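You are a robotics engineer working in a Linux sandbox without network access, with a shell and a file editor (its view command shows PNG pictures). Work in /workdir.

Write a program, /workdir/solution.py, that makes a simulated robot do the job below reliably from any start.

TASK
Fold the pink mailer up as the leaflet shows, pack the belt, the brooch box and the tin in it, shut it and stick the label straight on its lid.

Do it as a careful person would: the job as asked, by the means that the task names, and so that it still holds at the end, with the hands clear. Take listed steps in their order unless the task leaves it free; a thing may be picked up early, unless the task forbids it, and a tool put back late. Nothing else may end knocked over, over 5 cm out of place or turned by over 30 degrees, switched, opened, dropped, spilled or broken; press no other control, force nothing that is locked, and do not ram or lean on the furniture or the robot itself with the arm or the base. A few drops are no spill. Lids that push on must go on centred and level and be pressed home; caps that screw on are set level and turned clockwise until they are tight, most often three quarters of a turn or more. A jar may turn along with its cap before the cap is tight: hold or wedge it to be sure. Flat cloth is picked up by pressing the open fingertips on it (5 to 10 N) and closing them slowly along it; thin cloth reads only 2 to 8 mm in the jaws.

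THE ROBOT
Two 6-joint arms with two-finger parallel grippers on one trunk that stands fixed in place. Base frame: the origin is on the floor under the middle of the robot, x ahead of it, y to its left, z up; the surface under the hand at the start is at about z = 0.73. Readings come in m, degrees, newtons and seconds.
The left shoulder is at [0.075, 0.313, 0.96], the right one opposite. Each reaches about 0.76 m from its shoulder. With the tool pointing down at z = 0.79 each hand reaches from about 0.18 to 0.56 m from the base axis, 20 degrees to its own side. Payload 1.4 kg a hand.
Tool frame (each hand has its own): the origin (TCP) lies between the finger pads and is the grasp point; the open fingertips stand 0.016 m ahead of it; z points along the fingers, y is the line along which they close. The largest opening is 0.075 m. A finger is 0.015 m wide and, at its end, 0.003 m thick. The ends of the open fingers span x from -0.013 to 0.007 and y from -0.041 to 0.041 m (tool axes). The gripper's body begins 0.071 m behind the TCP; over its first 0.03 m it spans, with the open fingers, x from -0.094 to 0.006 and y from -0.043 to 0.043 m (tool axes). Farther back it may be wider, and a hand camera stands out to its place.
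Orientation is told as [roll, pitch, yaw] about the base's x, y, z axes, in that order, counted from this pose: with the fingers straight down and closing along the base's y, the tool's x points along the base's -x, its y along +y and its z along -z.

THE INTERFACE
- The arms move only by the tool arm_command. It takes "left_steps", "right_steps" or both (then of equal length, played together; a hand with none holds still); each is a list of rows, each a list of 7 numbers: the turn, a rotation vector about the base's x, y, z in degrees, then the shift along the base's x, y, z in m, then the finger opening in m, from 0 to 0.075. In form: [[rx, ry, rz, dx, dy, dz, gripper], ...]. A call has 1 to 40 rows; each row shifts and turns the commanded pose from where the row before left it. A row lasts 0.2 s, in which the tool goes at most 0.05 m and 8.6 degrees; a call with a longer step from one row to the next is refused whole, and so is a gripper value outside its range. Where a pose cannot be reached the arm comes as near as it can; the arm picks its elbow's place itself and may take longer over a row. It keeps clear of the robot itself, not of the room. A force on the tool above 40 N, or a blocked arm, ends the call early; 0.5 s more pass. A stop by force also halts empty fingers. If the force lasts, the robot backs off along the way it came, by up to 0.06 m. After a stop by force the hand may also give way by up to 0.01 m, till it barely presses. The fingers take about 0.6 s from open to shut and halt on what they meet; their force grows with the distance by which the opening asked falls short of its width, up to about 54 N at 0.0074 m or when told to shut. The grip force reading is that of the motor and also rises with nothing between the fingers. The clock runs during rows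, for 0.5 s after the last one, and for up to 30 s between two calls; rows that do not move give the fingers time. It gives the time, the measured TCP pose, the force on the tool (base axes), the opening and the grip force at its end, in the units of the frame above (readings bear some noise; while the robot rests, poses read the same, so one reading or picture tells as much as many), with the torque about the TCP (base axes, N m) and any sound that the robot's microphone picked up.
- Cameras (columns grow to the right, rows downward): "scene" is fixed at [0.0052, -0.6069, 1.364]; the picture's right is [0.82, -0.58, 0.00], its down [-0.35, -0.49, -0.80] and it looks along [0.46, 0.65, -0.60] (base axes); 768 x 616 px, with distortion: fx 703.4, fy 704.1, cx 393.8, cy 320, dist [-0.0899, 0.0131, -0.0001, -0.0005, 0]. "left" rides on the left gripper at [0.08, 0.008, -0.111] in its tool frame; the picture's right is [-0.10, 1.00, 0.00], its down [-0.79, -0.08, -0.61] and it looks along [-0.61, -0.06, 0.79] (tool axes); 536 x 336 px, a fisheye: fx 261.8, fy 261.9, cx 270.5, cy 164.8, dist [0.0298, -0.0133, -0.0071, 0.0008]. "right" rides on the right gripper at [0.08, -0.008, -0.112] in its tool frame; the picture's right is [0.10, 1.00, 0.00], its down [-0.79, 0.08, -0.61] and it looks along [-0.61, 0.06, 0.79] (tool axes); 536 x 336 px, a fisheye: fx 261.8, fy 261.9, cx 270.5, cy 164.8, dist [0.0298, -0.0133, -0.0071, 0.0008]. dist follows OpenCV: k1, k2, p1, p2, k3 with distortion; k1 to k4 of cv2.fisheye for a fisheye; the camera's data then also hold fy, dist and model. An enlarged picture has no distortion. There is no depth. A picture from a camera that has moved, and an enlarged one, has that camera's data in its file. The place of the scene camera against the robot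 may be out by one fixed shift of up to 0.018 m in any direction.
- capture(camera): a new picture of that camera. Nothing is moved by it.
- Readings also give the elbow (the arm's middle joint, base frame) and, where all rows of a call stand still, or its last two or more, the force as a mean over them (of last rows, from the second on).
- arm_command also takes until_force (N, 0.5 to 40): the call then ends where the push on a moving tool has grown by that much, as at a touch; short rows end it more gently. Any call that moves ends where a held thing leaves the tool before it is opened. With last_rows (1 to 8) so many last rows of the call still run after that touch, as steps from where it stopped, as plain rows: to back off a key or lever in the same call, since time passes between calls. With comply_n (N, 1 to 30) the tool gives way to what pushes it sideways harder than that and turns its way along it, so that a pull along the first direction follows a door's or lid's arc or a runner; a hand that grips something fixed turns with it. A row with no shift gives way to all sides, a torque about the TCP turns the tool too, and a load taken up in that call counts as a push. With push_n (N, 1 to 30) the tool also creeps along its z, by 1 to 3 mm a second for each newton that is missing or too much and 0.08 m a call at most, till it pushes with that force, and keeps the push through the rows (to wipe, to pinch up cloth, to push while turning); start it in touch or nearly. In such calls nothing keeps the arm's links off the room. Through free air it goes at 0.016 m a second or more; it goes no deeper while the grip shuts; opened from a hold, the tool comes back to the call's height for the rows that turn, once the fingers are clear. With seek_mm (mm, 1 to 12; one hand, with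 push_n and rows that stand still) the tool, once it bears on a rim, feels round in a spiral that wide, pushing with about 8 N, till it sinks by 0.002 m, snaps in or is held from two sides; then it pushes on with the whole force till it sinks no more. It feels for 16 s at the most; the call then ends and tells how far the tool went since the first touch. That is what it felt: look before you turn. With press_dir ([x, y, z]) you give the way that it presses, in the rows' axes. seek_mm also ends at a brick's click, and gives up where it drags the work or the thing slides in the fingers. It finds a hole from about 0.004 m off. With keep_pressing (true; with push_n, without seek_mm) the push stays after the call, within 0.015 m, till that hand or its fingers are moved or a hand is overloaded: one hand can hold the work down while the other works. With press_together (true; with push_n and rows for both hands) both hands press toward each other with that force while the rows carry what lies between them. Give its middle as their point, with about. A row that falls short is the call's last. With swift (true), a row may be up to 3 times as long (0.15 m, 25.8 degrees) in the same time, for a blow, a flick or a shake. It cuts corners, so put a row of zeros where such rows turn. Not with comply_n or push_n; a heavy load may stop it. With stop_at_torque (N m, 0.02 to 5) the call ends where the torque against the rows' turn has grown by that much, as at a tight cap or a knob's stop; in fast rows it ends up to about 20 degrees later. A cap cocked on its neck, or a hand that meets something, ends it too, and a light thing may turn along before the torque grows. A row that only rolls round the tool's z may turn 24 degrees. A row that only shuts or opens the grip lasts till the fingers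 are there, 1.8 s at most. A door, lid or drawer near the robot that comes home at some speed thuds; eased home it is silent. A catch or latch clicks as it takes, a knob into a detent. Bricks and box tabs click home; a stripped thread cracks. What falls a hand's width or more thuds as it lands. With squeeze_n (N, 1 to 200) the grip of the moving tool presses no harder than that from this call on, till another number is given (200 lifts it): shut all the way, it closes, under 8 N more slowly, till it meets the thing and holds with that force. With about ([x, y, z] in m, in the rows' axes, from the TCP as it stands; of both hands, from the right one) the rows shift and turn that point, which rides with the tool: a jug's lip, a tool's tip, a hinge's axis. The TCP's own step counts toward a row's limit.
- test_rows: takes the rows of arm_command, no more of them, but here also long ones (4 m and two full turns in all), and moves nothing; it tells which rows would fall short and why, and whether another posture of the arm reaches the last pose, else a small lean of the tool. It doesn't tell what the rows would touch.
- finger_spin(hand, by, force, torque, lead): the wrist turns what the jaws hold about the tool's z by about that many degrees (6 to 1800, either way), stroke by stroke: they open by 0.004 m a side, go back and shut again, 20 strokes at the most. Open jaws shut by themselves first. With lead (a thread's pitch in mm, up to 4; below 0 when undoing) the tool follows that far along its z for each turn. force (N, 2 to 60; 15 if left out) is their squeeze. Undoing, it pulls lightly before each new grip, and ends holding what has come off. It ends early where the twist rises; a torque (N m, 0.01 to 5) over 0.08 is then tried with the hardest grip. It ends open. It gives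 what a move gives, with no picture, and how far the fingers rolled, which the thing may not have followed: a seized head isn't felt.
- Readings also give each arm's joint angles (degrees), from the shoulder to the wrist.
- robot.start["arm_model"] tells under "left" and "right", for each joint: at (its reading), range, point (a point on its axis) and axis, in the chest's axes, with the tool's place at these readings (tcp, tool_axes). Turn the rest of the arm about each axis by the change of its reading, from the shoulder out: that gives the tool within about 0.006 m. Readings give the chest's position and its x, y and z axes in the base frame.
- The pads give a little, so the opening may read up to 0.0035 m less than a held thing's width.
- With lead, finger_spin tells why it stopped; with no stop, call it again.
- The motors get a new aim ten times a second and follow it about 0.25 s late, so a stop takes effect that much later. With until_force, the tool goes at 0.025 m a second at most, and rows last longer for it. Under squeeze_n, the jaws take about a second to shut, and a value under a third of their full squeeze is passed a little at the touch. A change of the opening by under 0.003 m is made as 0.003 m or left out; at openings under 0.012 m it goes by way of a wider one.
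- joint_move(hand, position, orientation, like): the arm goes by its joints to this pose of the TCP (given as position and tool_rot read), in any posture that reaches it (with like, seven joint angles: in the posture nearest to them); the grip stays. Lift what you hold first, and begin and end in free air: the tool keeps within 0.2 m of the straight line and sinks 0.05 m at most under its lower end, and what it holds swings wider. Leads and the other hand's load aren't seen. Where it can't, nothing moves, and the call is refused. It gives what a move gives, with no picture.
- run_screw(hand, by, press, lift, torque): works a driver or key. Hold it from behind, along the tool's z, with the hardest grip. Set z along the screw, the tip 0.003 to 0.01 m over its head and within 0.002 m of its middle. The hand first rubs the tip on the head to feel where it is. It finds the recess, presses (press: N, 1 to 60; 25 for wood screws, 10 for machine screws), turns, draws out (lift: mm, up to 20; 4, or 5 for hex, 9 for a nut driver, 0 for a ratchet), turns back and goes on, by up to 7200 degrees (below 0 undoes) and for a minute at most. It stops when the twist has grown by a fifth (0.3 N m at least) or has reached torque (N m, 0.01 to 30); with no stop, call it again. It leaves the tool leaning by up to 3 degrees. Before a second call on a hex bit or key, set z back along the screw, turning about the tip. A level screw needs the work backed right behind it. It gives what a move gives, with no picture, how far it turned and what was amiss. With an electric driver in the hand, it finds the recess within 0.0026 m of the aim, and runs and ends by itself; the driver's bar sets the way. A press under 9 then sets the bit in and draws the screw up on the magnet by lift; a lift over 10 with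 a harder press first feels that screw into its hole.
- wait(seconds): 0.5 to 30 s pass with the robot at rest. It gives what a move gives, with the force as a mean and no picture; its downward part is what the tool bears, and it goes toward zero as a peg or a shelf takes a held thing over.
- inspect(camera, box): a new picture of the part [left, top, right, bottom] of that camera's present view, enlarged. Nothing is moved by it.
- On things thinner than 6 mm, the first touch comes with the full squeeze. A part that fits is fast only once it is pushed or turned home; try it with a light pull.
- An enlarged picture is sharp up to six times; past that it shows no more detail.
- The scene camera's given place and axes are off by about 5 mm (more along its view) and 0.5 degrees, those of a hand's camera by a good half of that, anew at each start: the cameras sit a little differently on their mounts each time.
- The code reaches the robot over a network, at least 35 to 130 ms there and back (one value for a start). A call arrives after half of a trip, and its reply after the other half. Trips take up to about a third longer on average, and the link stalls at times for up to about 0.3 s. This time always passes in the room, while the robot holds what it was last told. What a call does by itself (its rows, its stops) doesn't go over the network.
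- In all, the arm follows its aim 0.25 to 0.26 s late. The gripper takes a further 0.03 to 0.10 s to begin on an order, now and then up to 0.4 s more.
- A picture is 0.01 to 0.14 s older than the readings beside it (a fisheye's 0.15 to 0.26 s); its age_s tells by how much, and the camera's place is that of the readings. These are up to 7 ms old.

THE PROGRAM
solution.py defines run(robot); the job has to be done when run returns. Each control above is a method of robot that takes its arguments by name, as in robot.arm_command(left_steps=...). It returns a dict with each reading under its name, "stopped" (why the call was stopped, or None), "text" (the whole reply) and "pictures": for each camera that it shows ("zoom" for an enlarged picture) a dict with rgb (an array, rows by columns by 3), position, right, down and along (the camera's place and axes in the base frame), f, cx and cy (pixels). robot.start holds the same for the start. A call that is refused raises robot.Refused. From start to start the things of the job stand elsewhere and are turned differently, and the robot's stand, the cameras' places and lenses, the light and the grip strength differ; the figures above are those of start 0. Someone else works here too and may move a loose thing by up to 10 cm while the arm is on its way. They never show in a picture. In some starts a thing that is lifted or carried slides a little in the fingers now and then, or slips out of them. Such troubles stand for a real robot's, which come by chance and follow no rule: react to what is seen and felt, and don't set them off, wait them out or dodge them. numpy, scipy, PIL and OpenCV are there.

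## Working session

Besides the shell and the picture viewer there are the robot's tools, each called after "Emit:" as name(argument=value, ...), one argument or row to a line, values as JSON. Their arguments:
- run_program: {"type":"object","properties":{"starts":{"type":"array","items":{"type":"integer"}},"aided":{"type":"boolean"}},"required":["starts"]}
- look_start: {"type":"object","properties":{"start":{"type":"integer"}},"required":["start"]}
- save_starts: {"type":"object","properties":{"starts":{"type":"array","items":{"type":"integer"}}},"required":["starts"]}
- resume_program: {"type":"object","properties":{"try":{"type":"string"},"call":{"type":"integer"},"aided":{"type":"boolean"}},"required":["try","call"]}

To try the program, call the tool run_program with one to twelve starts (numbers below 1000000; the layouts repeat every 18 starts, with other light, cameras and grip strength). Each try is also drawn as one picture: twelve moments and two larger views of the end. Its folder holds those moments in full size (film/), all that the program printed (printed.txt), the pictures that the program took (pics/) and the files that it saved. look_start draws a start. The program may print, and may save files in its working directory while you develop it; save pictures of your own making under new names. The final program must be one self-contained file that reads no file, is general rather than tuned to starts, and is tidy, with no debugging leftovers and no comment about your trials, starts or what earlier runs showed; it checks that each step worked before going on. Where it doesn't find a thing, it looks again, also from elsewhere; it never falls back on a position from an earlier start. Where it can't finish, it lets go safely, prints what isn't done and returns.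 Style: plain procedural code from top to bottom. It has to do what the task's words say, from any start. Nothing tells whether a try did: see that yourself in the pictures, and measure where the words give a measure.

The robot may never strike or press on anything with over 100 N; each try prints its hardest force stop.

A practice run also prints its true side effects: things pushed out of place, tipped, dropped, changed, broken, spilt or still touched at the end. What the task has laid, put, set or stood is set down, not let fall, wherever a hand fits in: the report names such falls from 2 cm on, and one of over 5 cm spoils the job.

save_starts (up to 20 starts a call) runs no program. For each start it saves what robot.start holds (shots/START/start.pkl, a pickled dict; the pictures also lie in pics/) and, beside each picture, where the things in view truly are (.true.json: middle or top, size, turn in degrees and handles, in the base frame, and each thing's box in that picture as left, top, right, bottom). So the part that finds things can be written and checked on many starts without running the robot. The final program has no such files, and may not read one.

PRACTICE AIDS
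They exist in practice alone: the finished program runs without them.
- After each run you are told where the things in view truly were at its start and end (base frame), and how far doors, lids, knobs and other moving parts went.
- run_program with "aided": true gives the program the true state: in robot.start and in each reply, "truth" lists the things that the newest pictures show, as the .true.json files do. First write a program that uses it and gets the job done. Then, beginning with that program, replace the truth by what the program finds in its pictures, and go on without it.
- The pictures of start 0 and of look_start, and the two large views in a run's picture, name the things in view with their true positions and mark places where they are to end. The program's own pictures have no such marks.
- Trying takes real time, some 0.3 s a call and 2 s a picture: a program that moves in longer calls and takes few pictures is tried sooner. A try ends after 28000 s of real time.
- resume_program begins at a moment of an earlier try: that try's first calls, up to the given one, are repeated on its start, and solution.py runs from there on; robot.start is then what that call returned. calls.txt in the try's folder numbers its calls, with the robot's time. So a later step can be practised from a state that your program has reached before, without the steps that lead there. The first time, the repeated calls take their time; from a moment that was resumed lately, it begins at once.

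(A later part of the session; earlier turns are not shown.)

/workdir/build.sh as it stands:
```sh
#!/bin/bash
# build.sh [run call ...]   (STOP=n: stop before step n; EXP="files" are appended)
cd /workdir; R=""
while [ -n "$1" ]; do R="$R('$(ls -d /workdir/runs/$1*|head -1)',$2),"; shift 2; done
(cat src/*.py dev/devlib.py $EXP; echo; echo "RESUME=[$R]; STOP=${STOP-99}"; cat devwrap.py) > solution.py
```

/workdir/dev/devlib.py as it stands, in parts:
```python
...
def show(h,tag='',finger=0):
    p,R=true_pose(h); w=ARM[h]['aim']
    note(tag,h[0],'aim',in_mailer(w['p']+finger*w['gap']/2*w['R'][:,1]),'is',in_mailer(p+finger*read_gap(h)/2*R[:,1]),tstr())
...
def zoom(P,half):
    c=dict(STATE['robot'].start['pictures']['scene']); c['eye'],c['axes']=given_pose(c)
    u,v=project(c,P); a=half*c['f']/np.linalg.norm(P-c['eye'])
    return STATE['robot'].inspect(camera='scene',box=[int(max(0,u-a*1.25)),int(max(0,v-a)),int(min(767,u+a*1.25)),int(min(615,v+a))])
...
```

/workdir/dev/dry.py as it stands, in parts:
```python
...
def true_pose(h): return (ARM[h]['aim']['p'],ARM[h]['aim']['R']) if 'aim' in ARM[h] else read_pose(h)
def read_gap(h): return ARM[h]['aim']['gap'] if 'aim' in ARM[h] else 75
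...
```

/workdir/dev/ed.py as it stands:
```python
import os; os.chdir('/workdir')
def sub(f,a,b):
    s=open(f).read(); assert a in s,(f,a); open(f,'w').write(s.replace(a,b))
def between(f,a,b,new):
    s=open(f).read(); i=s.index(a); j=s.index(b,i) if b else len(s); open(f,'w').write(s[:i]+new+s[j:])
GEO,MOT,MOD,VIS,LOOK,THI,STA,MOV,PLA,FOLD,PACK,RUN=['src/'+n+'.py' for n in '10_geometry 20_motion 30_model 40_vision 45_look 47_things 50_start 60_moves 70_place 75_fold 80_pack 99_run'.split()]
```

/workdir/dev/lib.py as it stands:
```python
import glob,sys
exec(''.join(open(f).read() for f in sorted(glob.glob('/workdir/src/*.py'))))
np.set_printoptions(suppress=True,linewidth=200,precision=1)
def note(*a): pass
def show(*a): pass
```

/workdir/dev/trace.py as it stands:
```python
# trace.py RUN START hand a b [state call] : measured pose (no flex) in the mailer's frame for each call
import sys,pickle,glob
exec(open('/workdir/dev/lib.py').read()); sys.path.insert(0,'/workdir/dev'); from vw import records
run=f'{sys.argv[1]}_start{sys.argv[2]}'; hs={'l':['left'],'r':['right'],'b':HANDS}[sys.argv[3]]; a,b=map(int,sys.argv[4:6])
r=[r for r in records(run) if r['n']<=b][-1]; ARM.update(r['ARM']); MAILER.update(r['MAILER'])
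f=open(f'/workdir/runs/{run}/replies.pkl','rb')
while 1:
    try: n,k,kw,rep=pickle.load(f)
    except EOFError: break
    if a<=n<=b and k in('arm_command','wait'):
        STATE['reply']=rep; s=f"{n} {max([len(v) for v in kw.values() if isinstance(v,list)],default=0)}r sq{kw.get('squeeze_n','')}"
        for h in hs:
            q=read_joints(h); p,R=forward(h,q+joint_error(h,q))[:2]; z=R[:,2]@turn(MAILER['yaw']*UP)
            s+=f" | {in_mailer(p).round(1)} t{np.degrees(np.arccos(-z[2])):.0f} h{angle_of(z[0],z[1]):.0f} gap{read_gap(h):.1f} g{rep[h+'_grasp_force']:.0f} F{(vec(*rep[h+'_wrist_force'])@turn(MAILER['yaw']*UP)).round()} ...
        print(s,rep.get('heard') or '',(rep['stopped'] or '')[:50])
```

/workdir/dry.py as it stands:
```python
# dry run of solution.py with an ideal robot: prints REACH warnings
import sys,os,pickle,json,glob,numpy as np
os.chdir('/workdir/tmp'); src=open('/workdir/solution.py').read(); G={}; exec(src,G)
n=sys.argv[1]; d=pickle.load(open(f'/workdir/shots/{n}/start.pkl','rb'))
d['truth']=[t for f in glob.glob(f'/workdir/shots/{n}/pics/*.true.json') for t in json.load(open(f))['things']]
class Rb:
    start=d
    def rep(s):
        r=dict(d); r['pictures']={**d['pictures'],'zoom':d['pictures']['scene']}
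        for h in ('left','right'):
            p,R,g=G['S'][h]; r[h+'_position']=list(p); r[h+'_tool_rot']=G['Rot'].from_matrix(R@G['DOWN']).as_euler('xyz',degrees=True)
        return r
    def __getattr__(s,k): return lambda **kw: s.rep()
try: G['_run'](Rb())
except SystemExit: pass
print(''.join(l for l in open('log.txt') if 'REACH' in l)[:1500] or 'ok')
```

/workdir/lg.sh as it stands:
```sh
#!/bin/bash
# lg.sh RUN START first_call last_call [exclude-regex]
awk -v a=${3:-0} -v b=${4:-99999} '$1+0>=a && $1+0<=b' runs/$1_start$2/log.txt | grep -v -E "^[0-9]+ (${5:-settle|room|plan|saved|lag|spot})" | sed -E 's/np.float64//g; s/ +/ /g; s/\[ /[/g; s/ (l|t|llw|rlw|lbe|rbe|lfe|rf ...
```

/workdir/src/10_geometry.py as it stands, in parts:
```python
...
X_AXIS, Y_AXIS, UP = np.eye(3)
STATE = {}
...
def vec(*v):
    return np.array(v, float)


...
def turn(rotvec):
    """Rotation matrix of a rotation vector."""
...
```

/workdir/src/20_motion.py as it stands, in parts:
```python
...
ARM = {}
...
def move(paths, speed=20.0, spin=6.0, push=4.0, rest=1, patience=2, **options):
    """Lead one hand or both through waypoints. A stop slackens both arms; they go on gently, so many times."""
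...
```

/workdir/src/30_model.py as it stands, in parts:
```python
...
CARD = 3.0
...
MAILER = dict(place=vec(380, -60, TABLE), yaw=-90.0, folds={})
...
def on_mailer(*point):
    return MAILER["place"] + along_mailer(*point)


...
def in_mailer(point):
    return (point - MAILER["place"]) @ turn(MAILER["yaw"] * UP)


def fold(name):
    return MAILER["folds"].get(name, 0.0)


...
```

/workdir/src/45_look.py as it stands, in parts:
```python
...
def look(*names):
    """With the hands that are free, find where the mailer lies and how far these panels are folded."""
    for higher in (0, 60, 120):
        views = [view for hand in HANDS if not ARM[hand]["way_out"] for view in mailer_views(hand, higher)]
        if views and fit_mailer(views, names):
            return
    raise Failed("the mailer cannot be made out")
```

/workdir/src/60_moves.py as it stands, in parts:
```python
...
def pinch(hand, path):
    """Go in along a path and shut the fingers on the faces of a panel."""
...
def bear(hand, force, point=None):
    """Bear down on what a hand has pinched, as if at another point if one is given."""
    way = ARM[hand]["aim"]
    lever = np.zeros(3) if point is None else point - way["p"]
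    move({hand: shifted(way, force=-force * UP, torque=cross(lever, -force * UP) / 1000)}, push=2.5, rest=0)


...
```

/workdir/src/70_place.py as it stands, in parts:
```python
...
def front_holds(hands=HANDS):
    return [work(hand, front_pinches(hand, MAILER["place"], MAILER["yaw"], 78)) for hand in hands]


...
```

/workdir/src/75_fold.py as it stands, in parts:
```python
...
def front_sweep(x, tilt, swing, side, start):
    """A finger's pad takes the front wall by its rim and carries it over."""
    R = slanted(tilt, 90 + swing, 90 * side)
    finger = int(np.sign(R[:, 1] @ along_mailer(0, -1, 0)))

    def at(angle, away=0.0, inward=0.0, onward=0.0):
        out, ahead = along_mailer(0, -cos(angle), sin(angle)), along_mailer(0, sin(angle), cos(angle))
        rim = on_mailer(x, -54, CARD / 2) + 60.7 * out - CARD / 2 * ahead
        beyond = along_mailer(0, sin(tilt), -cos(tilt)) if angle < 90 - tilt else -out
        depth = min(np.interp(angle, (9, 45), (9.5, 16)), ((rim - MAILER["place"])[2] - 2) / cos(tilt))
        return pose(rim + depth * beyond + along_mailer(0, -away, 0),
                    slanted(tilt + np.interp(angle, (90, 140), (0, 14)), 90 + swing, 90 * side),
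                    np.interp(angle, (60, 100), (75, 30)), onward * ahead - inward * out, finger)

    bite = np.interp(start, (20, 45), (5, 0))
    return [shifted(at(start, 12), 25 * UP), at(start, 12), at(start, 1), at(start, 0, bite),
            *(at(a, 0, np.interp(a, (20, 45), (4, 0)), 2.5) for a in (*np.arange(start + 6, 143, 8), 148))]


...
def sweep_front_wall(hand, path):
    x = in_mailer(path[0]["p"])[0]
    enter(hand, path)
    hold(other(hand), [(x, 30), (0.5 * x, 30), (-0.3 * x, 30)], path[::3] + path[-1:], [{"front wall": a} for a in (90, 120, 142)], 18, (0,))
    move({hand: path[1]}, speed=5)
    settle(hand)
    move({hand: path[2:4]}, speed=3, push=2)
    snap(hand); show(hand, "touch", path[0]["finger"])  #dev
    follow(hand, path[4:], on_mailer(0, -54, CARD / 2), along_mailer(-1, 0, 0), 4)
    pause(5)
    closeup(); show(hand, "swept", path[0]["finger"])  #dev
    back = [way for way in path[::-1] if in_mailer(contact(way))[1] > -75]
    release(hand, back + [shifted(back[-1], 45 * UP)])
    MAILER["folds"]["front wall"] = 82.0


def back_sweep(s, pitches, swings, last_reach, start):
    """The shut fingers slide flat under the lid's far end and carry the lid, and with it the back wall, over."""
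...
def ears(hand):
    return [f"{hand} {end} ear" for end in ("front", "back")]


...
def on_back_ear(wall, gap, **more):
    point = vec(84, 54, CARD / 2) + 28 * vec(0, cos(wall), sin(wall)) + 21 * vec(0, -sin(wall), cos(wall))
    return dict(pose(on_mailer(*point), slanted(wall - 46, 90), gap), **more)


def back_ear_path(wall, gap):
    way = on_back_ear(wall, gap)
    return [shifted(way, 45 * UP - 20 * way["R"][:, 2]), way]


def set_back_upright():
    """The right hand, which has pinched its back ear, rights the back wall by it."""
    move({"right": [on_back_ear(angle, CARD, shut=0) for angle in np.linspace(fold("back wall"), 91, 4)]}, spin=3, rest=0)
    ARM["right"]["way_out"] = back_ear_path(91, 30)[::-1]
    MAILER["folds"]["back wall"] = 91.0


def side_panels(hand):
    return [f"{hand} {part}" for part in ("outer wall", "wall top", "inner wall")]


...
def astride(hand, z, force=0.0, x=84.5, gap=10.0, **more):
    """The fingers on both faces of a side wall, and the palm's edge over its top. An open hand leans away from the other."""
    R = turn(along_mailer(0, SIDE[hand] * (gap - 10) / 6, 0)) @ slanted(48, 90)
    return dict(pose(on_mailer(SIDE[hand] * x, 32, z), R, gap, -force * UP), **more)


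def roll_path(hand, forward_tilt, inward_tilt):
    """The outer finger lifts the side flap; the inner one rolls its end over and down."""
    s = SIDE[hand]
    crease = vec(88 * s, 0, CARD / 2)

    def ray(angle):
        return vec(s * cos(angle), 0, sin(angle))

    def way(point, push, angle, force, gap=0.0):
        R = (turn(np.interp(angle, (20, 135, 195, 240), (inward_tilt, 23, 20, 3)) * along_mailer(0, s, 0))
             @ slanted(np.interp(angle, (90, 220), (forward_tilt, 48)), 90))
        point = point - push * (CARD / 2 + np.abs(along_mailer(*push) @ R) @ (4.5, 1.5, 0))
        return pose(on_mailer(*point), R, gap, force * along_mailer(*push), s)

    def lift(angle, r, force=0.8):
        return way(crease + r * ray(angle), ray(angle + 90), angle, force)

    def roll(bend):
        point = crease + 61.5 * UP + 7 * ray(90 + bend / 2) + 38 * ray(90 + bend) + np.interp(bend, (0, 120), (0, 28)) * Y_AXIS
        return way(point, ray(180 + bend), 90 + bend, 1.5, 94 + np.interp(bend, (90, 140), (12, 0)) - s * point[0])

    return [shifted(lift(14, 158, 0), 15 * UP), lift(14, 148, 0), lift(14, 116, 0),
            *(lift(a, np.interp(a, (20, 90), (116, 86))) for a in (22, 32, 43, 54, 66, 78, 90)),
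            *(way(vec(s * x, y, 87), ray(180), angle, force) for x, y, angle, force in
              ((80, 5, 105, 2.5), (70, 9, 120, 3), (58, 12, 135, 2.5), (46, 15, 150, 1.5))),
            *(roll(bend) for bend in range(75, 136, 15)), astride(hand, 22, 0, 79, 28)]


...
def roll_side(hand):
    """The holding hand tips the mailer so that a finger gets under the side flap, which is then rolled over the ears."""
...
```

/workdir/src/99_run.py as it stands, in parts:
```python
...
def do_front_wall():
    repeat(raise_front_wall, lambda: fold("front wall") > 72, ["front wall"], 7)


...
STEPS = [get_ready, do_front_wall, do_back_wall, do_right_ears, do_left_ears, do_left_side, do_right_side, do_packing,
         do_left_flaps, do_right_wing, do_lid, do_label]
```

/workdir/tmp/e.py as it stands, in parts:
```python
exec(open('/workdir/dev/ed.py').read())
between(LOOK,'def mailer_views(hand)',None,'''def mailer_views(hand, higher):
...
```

```bash
cd /workdir; python3 - <<'E'
exec(open('/workdir/dev/ed.py').read())
sub(FOLD,"for a in (*np.arange(start + 6, 143, 8), 148))]","for a in (*np.arange(start + 6, 163, 8), 168))]")
sub(FOLD,'''[{"front wall": a} for a in (90, 120, 142)]''','''[{"front wall": a} for a in (90, 120, 142, 165)]''')
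sub(FOLD,'''    MAILER["folds"]["front wall"] = 82.0


def back_sweep''','''    MAILER["folds"]["front wall"] = 93.0


def back_sweep''')
sub(PLA,'MAILER["yaw"], 78))','MAILER["yaw"], 90))')
sub(RUN,'fold("front wall") > 72','fold("front wall") > 86')
E
cat dev/dry.py; for s in 29 30; do W=170 ./lg.sh 077 $s 1 400 'settle|saved' | awk '/do_front_wall/{f=1} /do_back_wall/{f=0} f' | tail -32; done
```

```text
# dry run: python3 dev/dry.py LAYOUT[,LAYOUT..] [first [last]]  or  RUN:CALL [last];  V=1 explains each plan
import sys,os,pickle,time
exec(open('/workdir/dev/lib.py').read()); exec(open('/workdir/dev/layouts.py').read())
V=os.environ.get('V'); OUT=[]
def note(*a):
    if isinstance(a[0],str) and a[0] in('room','plan','hold','no plan at','TROUBLE','no view','place','drag to'):
        if V: print(' ',*[round(x) if isinstance(x,float) and x<1e9 else x for x in a])
        elif a[0] in('room','plan','hold'): OUT.append(f'{a[0][0]}{a[1][0].upper()}{a[2]:.0f}')
        else: OUT.append(' '.join(str(round(x) if isinstance(x,float) else x) for x in a))
def closeup(*a,**k): pass
keep=closeup
snap=pause=things=lab=settle=fit_mailer=calibrate=closeup
tstr=lambda:''
[exec(open('/workdir/'+f).read(),globals()) for f in os.environ.get('EXP','').split()]
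if V: exec(open('/workdir/dev/explain.py').read())
def take(h): return {'x':1}
def look_for(name,hand,places):
    if name=='label' and hand=='left': THINGS[name]=dict(foot=places[0],yaw=0)
    if not view_over(hand,places[0]): OUT.append('noview:'+name)
    furnish()
def spot(*a): return True
def locate(*a): return dict(clearness=0)
_push=push_aside
def push_aside(name,down,w):
    _push(name,down,w); THINGS[name]['foot']=on_mailer(GOODS[name]['push'],GOODS[name]['spot'][1],3)
class Rb:
    start=pickle.load(open('/workdir/shots/16/start.pkl','rb'))
def play(ways,**o):
    for way in ways:
        for h in way: row_to(h,way[h])
    w={h:ARM[h]['aim'] for h in HANDS}; STATE['heard']+='click'*(fold('front wall')==90 and STATE.get('chg',0)>0)
    v=min(room_gaps(h,w[h],[w[other(h)]]).min() for h in ways[0])
    if v<0: OUT.append(f'!!{"".join(h[0] for h in ways[0])}{in_mailer(w[h]["p"]).round()}{v:.0f}'+str([(h[0],room_gaps(h,w[h],[]).min().round().item(),int(room_gaps(h,w[h],[w[other(h)]]).argmin())) for h in ways[0]]))
    return len(ways),None
def jump(h,w): ARM[h]['exact']=True
def true_pose(h): return (ARM[h]['aim']['p'],ARM[h]['aim']['R']) if 'aim' in ARM[h] else read_pose(h)
def read_gap(h): return ARM[h]['aim']['gap'] if 'aim' in ARM[h] else 75
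_cw=change_walls
def change_walls(*a): _cw(*a); STATE['chg']=1
_repeat=repeat
def repeat(step,done,panels,tries):
    for _ in range(tries):
        if done(): return
        step(); withdraw()
        if os.environ.get('LOOK'): look()
        if fold('right back ear')>0 and fold('left outer wall')<10: MAILER['folds']['back wall']=74
    raise Failed('tries')
if not os.environ.get('LOOK'): look=closeup
def go(first,last):
    for s in STEPS[first:last]:
        t=time.time(); OUT.clear()
        if V: print('--',s.__name__)
        try: s()
        except Failed as e: print('  ',s.__name__,*OUT,'FAILED',e); break
        print('  ',s.__name__,*OUT,f'({time.time()-t:.0f}s)',flush=True)
if ':' in sys.argv[1]:
    run,call=sys.argv[1].split(':')
    S=pickle.load(open(glob.glob(f'/workdir/runs/{run}*')[0]+f'/state_{call}.pkl','rb'))
    for k,v in S['g'].items():
        if k in globals(): globals()[k].clear(); globals()[k].update(v)
    STATE['robot']=Rb(); go(S['i'],int(sys.argv[2]) if len(sys.argv)>2 else 99)
else:
  for i in map(int,sys.argv[1].split(',')):
    start_arms(Rb()); set_layout(i); print('layout',i,MAIL[i])
    for h in HANDS: row_to(h,home(h))
    STATE['table edge']=outline_points()[:,0].min()-8
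    if os.environ.get('LOOK'): survey()
    go(1,int(sys.argv[2]) if len(sys.argv)>2 else 99)
178 dragged r aim [118.9 43. 3. ] is [110.2 46.9 3.4] M[427 -108 732] -91 t0 
207 LOOK 6 c=0.98 moved 4.0,5.6,-1.0 fw:0 | err -2.2,0.4,-0.0 | M[427 -109 732] -91 t0 
207 place 49.7 [419.6 -109. 730.3] -91.0 0
207 room right 0.0
230 pried 54.4 r aim [35. -75.8 15.8] is [35.5 -75.3 14.5] M[429 -108 731] -91 t0 fw=7
257 LOOK 6 c=0.98 moved -0.6,1.4,0.0 fw:6 | err -1.8,-0.1,-0.0 | M[429 -108 732] -91 t0 fw=7
257 place 51.3 [421. -108.4 730.3] -91.0 0
257 room right 0.0
259 hold left 5.5
269 press l aim [-4.9 30. 5.1] is [-1.7 28.2 4.2] M[429 -108 731] -91 t0 fw=7
278 touch r aim [25. -110.7 2. ] is [26.5 -115.7 0.8] M[429 -108 731] -91 t0 fw=5
280 lag 2 r 62 extra 0.0 moved [0. 0. 0.] M[429 -108 731] -91 t0 fw=8
282 lag 4 r 61 extra 0.3 moved [0. 0. 0.] M[429 -108 731] -91 t0 fw=14
284 lag 6 r 60 extra 0.8 moved [0. 0. 0.] M[430 -108 731] -90 t0 fw=19
286 lag 9 r 58 extra 1.3 moved [0. 0. 0.] M[431 -108 732] -90 t0 fw=25
288 lag 13 r 56 extra 2.0 moved [0. 0. 0.] M[432 -109 732] -89 t0 fw=30
290 lag 11 r 56 extra 2.7 moved [0. 0. 0.] M[432 -109 732] -89 t0 fw=32
292 lag 10 r 55 extra 3.3 moved [0. 0. 0.] M[433 -108 731] -89 t0 fw=33
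294 lag 7 r 50 extra 3.9 moved [0. 0. 0.] M[438 -107 731] -88 t0 fw=42
296 lag -19 r 48 extra 4.0 moved [0. 0. 0.] M[439 -107 731] -88 t0 fw=73
298 lag -19 r 51 extra 3.0 moved [0. 0. 0.] M[439 -107 731] -88 t0 fw=81
300 lag -18 r 53 extra 2.0 moved [0. 0. 0.] M[439 -107 731] -88 t0 fw=88
302 lag -14 r 53 extra 1.0 moved [0. 0. 0.] M[439 -107 731] -88 t0 fw=92
304 lag -9 r 52 extra 0.1 moved [0. 0. 0.] M[439 -107 731] -88 t0 fw=94
306 lag -3 r 49 extra -0.6 moved [0. 0. 0.] M[439 -107 731] -88 t0 fw=95
308 lag 5 r 42 extra -0.7 moved [0. 0. 0.] M[439 -107 731] -88 t0 fw=92
310 lag 8 r 39 extra -0.0 moved [0. 0. 0.] M[439 -107 731] -88 t0 fw=96
312 lag 3 r 41 extra 1.4 moved [0. 0. 0.] M[439 -107 731] -88 t0 fw=111
314 lag 6 r 35 extra 2.2 moved [0. 0. 0.] M[439 -107 731] -88 t0 fw=113
316 lag 6 r 38 extra 4.0 moved [0. 0. 0.] M[439 -107 731] -88 t0 fw=128
318 swept r aim [25. -16.9 26.5] is [26.7 -25.7 25.2] M[440 -107 731] -88 t0 fw=128
349 LOOK 6 c=0.97 moved -1.8,10.7,3.0 fw:73 | err -1.3,0.7,-0.1 | M[439 -106 731] -88 t0 fw=74
204 place 46.2 [338.4 -65.1 730.8] -66.4 0
204 room right 0.0
227 pried 67.8 r aim [35. -75.8 15.8] is [36.3 -78.2 17.5] M[347 -75 731] -67 t0 fw=29
245 no view right [270. 50. 230.]
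251 LOOK 5 c=0.97 moved -0.1,0.2,0.2 fw:9 | err -0.8,1.3,-0.9 | M[347 -75 732] -67 t0 fw=9
251 place 45.9 [338.6 -65. 730.8] -66.2 0
251 room right 2.0
253 hold left 1.4
263 press l aim [25. 30. 3.8] is [24.9 27.8 1.2] M[347 -75 731] -67 t0 fw=9
276 touch r aim [50. -110.7 2. ] is [50.6 -113.5 0.4] M[347 -75 731] -67 t0 fw=8
278 lag 2 r 59 extra 0.0 moved [0. 0. 0.] M[347 -75 731] -67 t0 fw=12
280 lag 4 r 58 extra 0.4 moved [0. 0. 0.] M[347 -75 731] -67 t0 fw=18
282 lag 6 r 57 extra 1.0 moved [0. 0. 0.] M[347 -75 731] -67 t0 fw=24
284 lag 9 r 56 extra 1.5 moved [0. 0. 0.] M[347 -75 732] -67 t0 fw=29
286 lag 13 r 56 extra 2.2 moved [0. 0. 0.] M[347 -75 732] -67 t0 fw=34
288 lag 11 r 55 extra 2.9 moved [0. 0. 0.] M[347 -75 731] -67 t0 fw=36
290 lag 9 r 55 extra 3.6 moved [0. 0. 0.] M[347 -75 731] -67 t0 fw=38
292 lag -11 r 46 extra 4.0 moved [0. 0. 0.] M[347 -75 732] -67 t0 fw=67
294 lag -19 r 47 extra 3.4 moved [0. 0. 0.] M[347 -75 733] -67 t1 bw=1 fw=82
296 lag -17 r 48 extra 2.5 moved [0. 0. 0.] M[348 -75 733] -67 t2 bw=2 fw=88
298 lag -11 r 46 extra 1.6 moved [0. 0. 0.] M[348 -75 732] -67 t0 fw=92
300 lag -8 r 47 extra 1.0 moved [0. 0. 0.] M[348 -75 731] -67 t0 fw=97
302 lag -7 r 47 extra 0.5 moved [0. 0. 0.] M[348 -75 731] -67 t0 fw=103
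304 lag -4 r 47 extra 0.0 moved [0. 0. 0.] M[348 -75 731] -67 t0 fw=108
306 lag 0 r 43 extra -0.3 moved [0. 0. 0.] M[348 -75 731] -67 t0 fw=112
308 lag 6 r 37 extra -0.3 moved [0. 0. 0.] M[348 -75 731] -67 t0 fw=113
310 lag 3 r 37 extra 1.0 moved [0. 0. 0.] M[348 -75 731] -67 t0 fw=124
312 lag 0 r 37 extra 2.1 moved [0. 0. 0.] M[348 -75 731] -67 t0 fw=134
314 lag 6 r 38 extra 2.4 moved [0. 0. 0.] M[348 -75 731] -67 t0 fw=142 lfe=-13 rfe=-13
316 swept r aim [50. -16.9 26.5] is [50.7 -24. 24.9] M[348 -74 731] -67 t0 fw=143 lfe=-19 rfe=-19
338 no view right [270. 50. 230.]
344 LOOK 5 c=0.95 moved -0.2,1.3,0.3 fw:82 | err -0.5,1.3,-0.6 !rfe:0/-7 | M[348 -74 731] -67 t0 fw=84 rfe=-7
```

```bash
cd /workdir; sed -n 1,120p src/30_model.py; N=14 python3 dev/lock.py 077 29 35 32 33 39
```

```text
# ---------------------------------------------------------------- the mailer as hinged panels

CARD = 3.0
TABLE = 730.0
MAILER = dict(place=vec(380, -60, TABLE), yaw=-90.0, folds={})


def circle(x, y, radius, first, last, count):
    return [(x + radius * cos(a), y + radius * sin(a)) for a in np.linspace(first, last, count)]


def mirror(points, sx=1, sy=1):
    """Mirrored points, still anticlockwise."""
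    return [(sx * x, sy * y) for x, y in points][::sx * sy]


def edge_samples(lines, step=4):
    """Points (x, y, dx, dy) about a step apart along the lines."""
    samples = []
    for line in lines:
        for a, b in zip(np.array(line[:-1], float), np.array(line[1:], float)):
            count = max(1, round(np.linalg.norm(b - a) / step))
            samples += [[*(a + (b - a) * (i + 0.5) / count), *unit(b - a)] for i in range(count)]
    return np.array(samples).reshape(-1, 4)


def blank_panels():
    """Each panel's parent, crease, outline and cut edges on the flat blank."""
    panels = {}

    def add(name, parent, crease, outline, cuts):
        panels[name] = dict(parent=parent, crease=vec(*crease, 0), outline=np.array(outline, float),
                            out=np.sign(vec(*crease, 0)), cuts=edge_samples(cuts), hull=ConvexHull(outline).equations,
                            rim=edge_samples([outline + outline[:1]] * ("wall top" not in name), 8))

    slot = [(79.3, 16.8), (79.3, 39.5), (84.3, 39.5), (84.3, 16.8), (79.3, 16.8)]
    rim = [(-85, -114.7), *circle(0, -114.7, 11, 180, 0, 7), (85, -114.7)]
    tuck = [(72.5, 218.5), *circle(52, 253, 20.5, 0, 90, 5)]
    tuck += mirror(tuck, -1)
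    ear = [(85, 57), (130.5, 57), (134.3, 61.5), (134.3, 96.8), (109.5, 111.2), (85, 112.4)]
    wing = [(77.5, 117.5), (85, 118.7), (96.7, 124.4), (109.5, 135.4), (120.3, 148.7), (128.6, 162), (128.6, 194),
            (77.5, 212.4)]
    outer = [(88, -55.3), (149.5, -55.3), (149.5, 55.3), (88, 55.3)]
    inner = [(156.5, -51), (214.5, -48.2), (214.5, 48.2), (156.5, 51)]
    add("base", None, (0, 0), [(-88, -54), (88, -54), (88, 54), (-88, 54)],
        [mirror(slot, sx, sy) for sx in (1, -1) for sy in (1, -1)])
    add("front wall", "base", (0, -54), [(-85, -54), *rim, (85, -54)], [rim])
    add("back wall", "base", (0, 54), [(85, 54), (85, 115), (-85, 115), (-85, 54)], [])
    add("lid", "back wall", (0, 115), [(77.5, 115), (77.5, 218.5), (-77.5, 218.5), (-77.5, 115)], [])
    add("tuck", "lid", (0, 218.5), tuck, [tuck])
    for side, s in SIDE.items():
        add(side + " front ear", "front wall", (85 * s, 0), mirror(ear, s, -1), [mirror(ear, s, -1)])
        add(side + " back ear", "back wall", (85 * s, 0), mirror(ear, s), [mirror(ear, s)])
        add(side + " lid wing", "lid", (77.5 * s, 0), mirror(wing, s), [mirror(wing, s)])
        add(side + " outer wall", "base", (88 * s, 0), mirror(outer, s),
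            [mirror([(95, -55.3), outer[1]], s, sy) for sy in (1, -1)])
        add(side + " wall top", side + " outer wall", (149.5 * s, 0),
            mirror([(149.5, -51), inner[0], inner[3], (149.5, 51)], s), [])
        add(side + " inner wall", side + " wall top", (156.5 * s, 0), mirror(inner, s),
            [mirror(inner[:2] + [(214.5, -39)], s, sy) for sy in (1, -1)] + [mirror([(214.5, -16), (214.5, 16)], s)])
    return panels


PANELS = blank_panels()
# Which points of the panels' rims lie on cut edges rather than on creases.
IS_CUT = np.concatenate([np.linalg.norm(panel["rim"][:, None] * (1, 1, 5, 5) - np.vstack([panel["cuts"] * (1, 1, 5, 5), [0] * 4]), axis=2).min(1) < 3
                         for panel in PANELS.values()])


def panel_frames(mailer):
    """For each panel (R, t): a point of the flat blank's middle plane lies at R @ point + t."""
    frames = {"base": (turn(mailer["yaw"] * UP), mailer["place"] + CARD / 2 * UP)}
    for name, panel in PANELS.items():
        if panel["parent"]:
            R0, t0 = frames[panel["parent"]]
            R = turn(cross(panel["out"], UP) * mailer["folds"].get(name, 0))
            frames[name] = (R0 @ R, t0 + R0 @ (panel["crease"] - R @ panel["crease"]))
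    return frames


def within(outline, points):
    a, b = outline, np.roll(outline, -1, 0)
    x, y = points[:, :1], points[:, 1:2]
    crossing = x < (b[:, 0] - a[:, 0]) * (y - a[:, 1]) / (b[:, 1] - a[:, 1] + 1e-9) + a[:, 0]
    return (((a[:, 1] > y) != (b[:, 1] > y)) & crossing).sum(1) % 2 == 1


def first_hit(frames, eye, points):
    """Where the rays from the eye first meet card: 1 at the points themselves, infinite if nowhere."""
    nearest = np.full(len(points), np.inf)
    for name, (R, t) in frames.items():
        e, q = (eye - t) @ R, (points - t) @ R
        along = (np.sign(e[2]) * CARD / 2 - e[2]) / (q[:, 2] - e[2] + 1e-9)
        met = (along > 0) & within(PANELS[name]["outline"], e + along[:, None] * (q - e))
        nearest = np.where(met, np.minimum(along, nearest), nearest)
    return nearest


def on_mailer(*point):
    return MAILER["place"] + along_mailer(*point)


def along_mailer(*direction):
    return turn(MAILER["yaw"] * UP) @ vec(*direction)


def in_mailer(point):
    return (point - MAILER["place"]) @ turn(MAILER["yaw"] * UP)


def fold(name):
    return MAILER["folds"].get(name, 0.0)


def folded(changes=(), without=()):
    """The panels' frames as they are, or as they would be with some folds changed."""
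    frames = panel_frames({**MAILER, "folds": {**MAILER["folds"], **dict(changes)}})
    return {name: frame for name, frame in frames.items() if name not in without}
29 766 pinc 2.2 | roll f74 b91 51/97 z39 | STOP | sque f76 b91 56/124 z22 | lock f78 b91 46/120 z20 | pinc 2.5 | chan f92 b91 62/118 | lock f92 b91 62/117 z19 | pres f91 b81 69/103 z17 | sque f91 b81 70/110 z18 | lock f91 b82 69/111 z17 | pinc 2.2 | chan f91 b91 69/111 | lock f91 b91 69/111 z17
35 828 pinc 2.2 | roll f84 b92 37/118 z28 | sque f84 b92 56/123 z19 | lock f84 b92 60/119 z18 | pinc 2.2 | chan f92 b91 62/118 | lock f92 b91 63/117 z18 | pres f91 b84 69/100 z16 | sque f92 b83 68/112 z16 | lock f91 b83 69/111 z15 | pinc 2.2 | chan f91 b91 68/112 | lock f91 b91 69/111 z16 | pres f84 b91 74/98 z16
32 783 pinc 2.2 | roll f81 b91 75/79 z34 | sque f81 b91 70/110 z18 | lock f82 b91 72/108 z18 | pinc 2.4 | chan f91 b91 73/107 | lock f91 b91 74/106 z18 | pres* f91 b88 81/98 z16
33 837 pinc 2.3 | roll f84 b90 89/62 z33 | sque f84 b88 74/106 z16 | lock* f87 b88 80/100 z15 | pres* f88 b88 86/93 z14
39 819 pinc 2.2 | roll f83 b91 70/84 z31 | sque f83 b91 69/112 z18 | lock f83 b91 69/111 z16 | pinc 2.4 | chan f91 b88 69/111 | lock f91 b86 72/108 z17 | pres f91 b83 78/101 z15 | sque f91 b83 80/101 z18 | lock* f91 b83 80/100 z16 | pres* f91 b88 82/99 z15/workdir/dev/lock.py:17: RuntimeWarning: invalid value encountered in arcsin
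  return 90-s*np.degrees(np.arcsin(ax[0]*np.cos(y)+ax[1]*np.sin(y)))
```

```bash
cd /workdir; python3 dev/trace.py 077 35 l 861 935 | cut -c1-120 | awk 'NR<=8 || NR>=18' | head -32; echo; python3 dev/trace.py 077 33 l 866 890 | cut -c1-120
```

```text
861 12r sq6 | [-73.   41.5  27.7] t50 h86 gap26.4 g1 F[-3. -2.  2.]  
864 3r sq | [-73.   42.7  22.2] t50 h86 gap29.1 g0 F[-1. -1.  2.]  
866 2r sq | [-71.4  40.8  20.2] t50 h86 gap29.5 g1 F[-1.  1.  3.]  
868 2r sq | [-71.7  40.   19.4] t49 h86 gap29.5 g1 F[-1.  3.  6.]  
870 2r sq | [-72.1  38.8  17.8] t49 h86 gap29.1 g0 F[ 1.  2. 10.]  
872 6r sq200 | [-80.8  36.9  15.9] t48 h89 gap8.4 g57 F[2. 3. 3.]  
874 4r sq9 | [-80.8  36.8  15.8] t48 h89 gap9.0 g12 F[1. 3. 4.]  
876 5r sq9 | [-82.7  36.8  14. ] t48 h89 gap9.0 g12 F[ 0. -2. 19.]  
896 1r sq | [-82.8  37.7  15.6] t48 h89 gap8.4 g57 F[1. 1. 5.]  
898 1r sq | [-82.8  37.7  15.6] t48 h89 gap8.4 g57 F[1. 2. 6.]  
900 5r sq200 | [-82.6  37.5  15.5] t48 h89 gap8.4 g57 F[3. 0. 6.]  
902 4r sq12 | [-82.6  37.4  15.4] t48 h89 gap8.7 g14 F[1. 1. 6.]  
904 4r sq | [-82.8  37.4  15.4] t48 h89 gap8.7 g14 F[2. 2. 8.]  
906 4r sq | [-82.5  37.2  15.3] t48 h89 gap9.0 g15 F[1. 2. 4.]  
909 4r sq9 | [-82.1  37.2  15.6] t48 h89 gap9.0 g12 F[1. 4. 5.]  
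911 5r sq9 | [-82.1  36.   13.5] t48 h89 gap9.0 g12 F[-1. -2. 21.]  
913 6r sq9 | [-82.3  35.8  12.8] t48 h89 gap9.0 g12 F[-0. -2. 22.]  
915 12r sq200 | [-79.8  34.2  11.5] t47 h87 gap18.3 g0 F[ 1. -0. 21.]  
918 5r sq | [-77.8  37.4  21.2] t49 h87 gap18.3 g1 F[ 2.  1. -4.]  
920 2r sq | [-76.9  36.4  20.4] t49 h86 gap28.2 g0 F[ 3.  2. -1.]  
922 2r sq | [-76.6  31.2  15.7] t48 h86 gap28.2 g0 F[-0. -1.  5.]  
924 6r sq200 | [-82.9  31.6  15.2] t47 h89 gap8.4 g57 F[-0.  0.  1.]  
926 4r sq9 | [-83.3  32.1  15.3] t47 h89 gap9.0 g12 F[ 0. -2.  2.]  
928 6r sq9 | [-82.2  29.6  12. ] t47 h89 gap9.0 g12 F[-2. -4. 25.]  
930 6r sq9 | [-82.3  28.1   9.9] t46 h89 gap9.0 g13 F[-2. -4. 27.]  
932 8r sq200 | [-83.6  32.5  15.1] t47 h89 gap8.7 g57 F[-1. -3.  6.]  
934 4r sq | [-83.7  32.6  15.2] t47 h89 gap8.7 g57 F[-1. -0.  5.]  

866 11r sq | [-197.9    9.1   39.5] t45 h54 gap0.0 g43 F[-2. -1. -1.]  
868 35r sq | [-71.8  27.   59.3] t47 h69 gap61.6 g0 F[-0. -2.  1.]  
870 12r sq6 | [-72.6  46.4  32.1] t50 h86 gap27.0 g1 F[-2. -1.  3.]  
873 3r sq | [-72.8  48.5  27.5] t50 h86 gap27.0 g1 F[-1. -2.  3.]  
875 2r sq | [-72.8  38.8  13.6] t48 h86 gap27.0 g1 F[-1.  1.  3.]  
877 6r sq200 | [-80.7  38.5  14.7] t48 h89 gap8.4 g56 F[-1. -1.  3.]  
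879 4r sq9 | [-80.7  38.4  14.6] t48 h89 gap9.1 g13 F[-1. -1.  3.]  
881 6r sq9 | [-81.   36.1  10.6] t47 h88 gap9.1 g13 F[-1. -2. 15.]  
883 6r sq9 | [-81.   35.6   9.8] t47 h88 gap9.1 g13 F[ 1. -1. 18.] click, click 
885 12r sq200 | [-76.8  34.6   8.8] t47 h86 gap19.0 g0 F[ 2.  1. 15.]  
888 5r sq | [-79.9  40.5  14.6] t48 h87 gap19.0 g0 F[-2. -2. -1.]  
890 1r sq | [-79.6  40.4  14.7] t48 h88 gap19.0 g0 F[ 1. -0. -0.]  
```

```bash
cd /workdir; python3 - <<'E'
exec(open('/workdir/dev/ed.py').read())
sub(FOLD,"for a in (*np.arange(start + 6, 163, 8), 168))]","for a in (*np.arange(start + 6, 143, 8), 148))]")
sub(FOLD,'''[{"front wall": a} for a in (90, 120, 142, 165)]''','''[{"front wall": a} for a in (90, 120, 142)]''')
sub(FOLD,'''    MAILER["folds"]["front wall"] = 93.0''','''    MAILER["folds"]["front wall"] = 82.0''')
sub(PLA,'MAILER["yaw"], 90))','MAILER["yaw"], 80))')
sub(RUN,'fold("front wall") > 86','fold("front wall") > 77')
E
cat > dev/e_roll.py <<'E'
def st(tag,hand='left'):
    r=STATE['reply']; F=vec(*r[hand+'_wrist_force'])@turn(MAILER['yaw']*UP)
    s=f"{tag} gap {read_gap(hand):.1f} g{r[hand+'_grasp_force']:.0f} F{F.round()} {STATE['heard']}"
    zoom(on_mailer(0,0,50),130); show(hand,s)
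def exp():
    hand='left'
    pinch("right", back_ear_path(fold("back wall"), 34))
    set_back_upright()
    bear("right", 10)
    look(*ears("left"))
    roll_side('left')
    for weight in (0, 3, 6, 9):
        move({hand: astride(hand, 16, weight, 79, 28)}, speed=4)
        if in_mailer(true_pose(hand)[0])[2] < 18.5:
            break
    move({hand: astride(hand, 17, weight, shut=0)}, speed=3, rest=4, squeeze_n=200); st('X squeezed')
    for sq,force in ((4,weight),(4,12),(4,20),(2,20),(2,26)):
        move({hand: astride(hand, 11, force, shut=0)}, speed=3, push=3, rest=3, squeeze_n=sq); st(f'X {sq} {force}')
STEPS[5]=exp
E
STOP=6 EXP=dev/e_roll.py ./build.sh 077_start30 743 077_start35 814
```

```text
(no output)
```

Emit:
resume_program(
  try="077_start30",
  call=743,
  aided=true,
)

```text
start 30: the program ran to its end; ended at 943 s after 78 calls; force stops 0; side effects: order box right back ear is still touched; order box left inner is still touched; order box left dust is still touched; picture: runs/081_start30/film.png
truly, at the start (base frame, m): pink mailer middle [0.312, -0.157, 0.731], turned -88.0 degrees; belt middle [0.277, 0.217, 0.744], turned -90.0 degrees; pink mailer inside top [0.316, -0.157, 0.733], turned -88.0 degrees; brooch box middle [0.357, 0.217, 0.744], turned -86.0 degrees; tin middle [0.437, 0.218, 0.744], turned -90.0 degrees; label middle [0.313, -0.47, 0.805], turned -100.0 degrees; pink mailer left inner wall middle [0.304, 0.029, 0.731], turned to 0.0 degrees (shut 90.0, open 0.0); pink mailer left wall top middle [0.305, -0.004, 0.731], turned to 0.0 degrees (shut 90.0, open 0.0); pink mailer left outer wall middle [0.307, -0.038, 0.731], turned to -0.0 degrees (shut 90.0, open 0.0); pink mailer left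 back ear middle [0.39, -0.045, 0.731], turned to 0.0 degrees (shut 90.0, open 0.0); order tray middle [0.357, 0.217, 0.736], turned -90.0 degrees; pink mailer left front ear middle [0.224, -0.052, 0.731], turned to -0.0 degrees (shut 90.0, open 0.0); pink mailer left lid wing middle [0.475, -0.051, 0.731], turned to 0.0 degrees (shut 90.0, open 0.0); pink mailer front wall middle [0.228, -0.161, 0.731], turned to 0.0 degrees (shut 90.0, open 0.0); pink mailer back wall middle [0.396, -0.153, 0.731], turned to -0.0 degrees (shut 90.0, open 0.0); pink mailer right outer wall middle [0.317, -0.276, 0.731], turned to -0.0 degrees (shut 90.0, open 0.0)
truly, at the end (base frame, m): pink mailer middle [0.394, -0.099, 0.732], turned -96.0 degrees; belt middle [0.277, 0.217, 0.744], turned -90.0 degrees; pink mailer inside top [0.398, -0.099, 0.733], turned -96.0 degrees; tin middle [0.437, 0.218, 0.744], turned -90.0 degrees; label middle [0.313, -0.47, 0.805], turned -100.0 degrees; pink mailer right back ear middle [0.414, -0.186, 0.76], turned to 90.8 degrees (shut 90.0, open 0.0); pink mailer left inner wall middle [0.402, -0.019, 0.793], turned to -0.3 degrees (shut 90.0, open 0.0); pink mailer left wall top middle [0.405, 0.013, 0.786], turned to 106.1 degrees (shut 90.0, open 0.0); pink mailer left lid wing middle [0.457, -0.005, 0.845], turned to -5.9 degrees (shut 90.0, open 0.0); pink mailer left back ear middle [0.431, -0.017, 0.76], turned to 90.6 degrees (shut 90.0, open 0.0); pink mailer right front ear middle [0.352, -0.18, 0.763], turned to 90.2 degrees (shut 90.0, open 0.0); pink mailer right outer wall middle [0.382, -0.217, 0.732], turned to 0.5 degrees (shut 90.0, open 0.0); pink mailer left outer wall middle [0.404, 0.003, 0.759], turned to 62.9 degrees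 (shut 90.0, open 0.0); pink mailer right wall top middle [0.378, -0.251, 0.732], turned to 0.4 degrees (shut 90.0, open 0.0); pink mailer right lid wing middle [0.435, -0.203, 0.845], turned to 0.3 degrees (shut 90.0, open 0.0); pink mailer left front ear middle [0.369, -0.014, 0.763], turned to 96.3 degrees (shut 90.0, open 0.0)
truly, parts that move: pink mailer left inner wall turns from 90 (shut) to 0 (open) degrees: 0 at the start, -0.3 to 13 on the way, -0.3 at the end; pink mailer left wall top turns from 90 (shut) to 0 (open) degrees: 0 at the start, -0.1 to 106.1 on the way, 106.1 at the end; pink mailer left outer wall turns from 90 (shut) to 0 (open) degrees: -0 at the start, -0.1 to 63.7 on the way, 62.9 at the end; pink mailer left back ear turns from 90 (shut) to 0 (open) degrees: 0 at the start, 0 to 91 on the way, 90.6 at the end; pink mailer left front ear turns from 90 (shut) to 0 (open) degrees: -0 at the start, -0 to 99.8 on the way, 96.3 at the end; pink mailer left lid wing turns from 90 (shut) to 0 (open) degrees: 0 at the start, -7.2 to 0 on the way, -5.9 at the end; pink mailer front wall turns from 90 (shut) to 0 (open) degrees: 0 at the start, 0 to 84.5 on the way, 84.3 at the end; pink mailer back wall turns from 90 (shut) to 0 (open) degrees: -0 at the start, -0 to 92.5 on the way, 92.2 at the end
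```

```bash
cd /workdir; for d in $(ls -d runs/081*); do echo $d; grep -E "rolled|^[0-9]+ X |EXC|STOP" $d/log.txt | cut -c1-200; done
```

```text
runs/081_start30
795 rolled 26.8 l aim [-65.   32.   22.7] is [-43.1  54.7  67.2] M[ 392 -100  731] -94 t0 lbe=91 lfe=99 liw=11 llw=-1 low=64 lwt=97 rbe=92 rfe=90
806 X squeezed gap 0.0 g45 F[-3. -4. 18.]  l aim [-84.5  32.   17. ] is [-73.9  61.4  61.4] M[393 -99 732] -95 t0 lbe=91 liw=2 llw=-7 low=63 lwt=104 rbe=91 rfe=90
809 X 4 9 gap 0.0 g45 F[-4. -6. 22.]  l aim [-84.5  32.   11. ] is [-74.2  62.   60.9] M[393 -99 732] -95 t0 lbe=91 liw=1 llw=-7 low=63 lwt=105 rbe=91 rfe=90
812 X 4 12 gap 0.0 g45 F[-5. -5. 25.]  l aim [-84.5  32.   11. ] is [-73.7  62.2  60.5] M[393 -99 732] -95 t0 lbe=91 llw=-6 low=63 lwt=106 rbe=91 rfe=90
815 X 4 20 gap 0.0 g45 F[-4. -4. 24.]  l aim [-84.5  32.   11. ] is [-74.3  61.3  56.9] M[393 -99 732] -96 t0 lbe=91 llw=-6 low=63 lwt=106 rbe=91 rfe=90
818 X 2 20 gap 0.0 g45 F[-4. -5. 25.]  l aim [-84.5  32.   11. ] is [-74.4  61.5  57. ] M[394 -99 732] -96 t0 lbe=91 llw=-6 low=63 lwt=106 rbe=91 rfe=90
821 X 2 26 gap 0.0 g44 F[-4. -4. 25.]  l aim [-84.5  32.   11. ] is [-74.4  61.6  57. ] M[394 -99 732] -96 t0 lbe=91 llw=-6 low=63 lwt=106 rbe=91 rfe=90
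```

```bash
cd /workdir; python3 - <<'E'
exec(open('/workdir/dev/ed.py').read())
sub(FOLD,"np.interp(a, (20, 90), (116, 86))","np.interp(a, (20, 90), (116, 100))")
sub(FOLD,'''way(vec(s * x, y, 87), ray(180), angle, force) for x, y, angle, force in
              ((80, 5, 105, 2.5), (70, 9, 120, 3), (58, 12, 135, 2.5), (46, 15, 150, 1.5))),''','''way(vec(s * x, y, z), ray(180), angle, force) for x, y, z, angle, force in
              ((80, 5, 95, 105, 2), (70, 9, 92, 120, 2.5), (58, 12, 89, 135, 2), (47, 15, 87, 150, 1.5))),''')
between(FOLD,"def set_back_upright():","def side_panels(",'''def lean_back_wall(angle):
    """The right hand, which has pinched its back ear, sets the back wall by it and bears down."""
    move({"right": [on_back_ear(a, CARD, shut=0) for a in np.linspace(fold("back wall"), angle, 4)]}, spin=3, rest=0)
    ARM["right"]["way_out"] = back_ear_path(angle, 30)[::-1]
    MAILER["folds"]["back wall"] = angle
    bear("right", 10)


''')
E
sed -i 's/    set_back_upright()$/    lean_back_wall(85.0)/; /^    bear("right", 10)$/d' dev/e_roll.py
sed -i 's/^    roll_side(.left.)$/    roll_side("left"); lean_back_wall(90.0)/' dev/e_roll.py; grep -n "def lean_back_wall" -A10 src/75_fold.py | tail -5
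STOP=6 EXP=dev/e_roll.py ./build.sh 077_start30 743 077_start35 814
```

```text
232-
233-
234-def side_panels(hand):
235-    return [f"{hand} {part}" for part in ("outer wall", "wall top", "inner wall")]
236-
```

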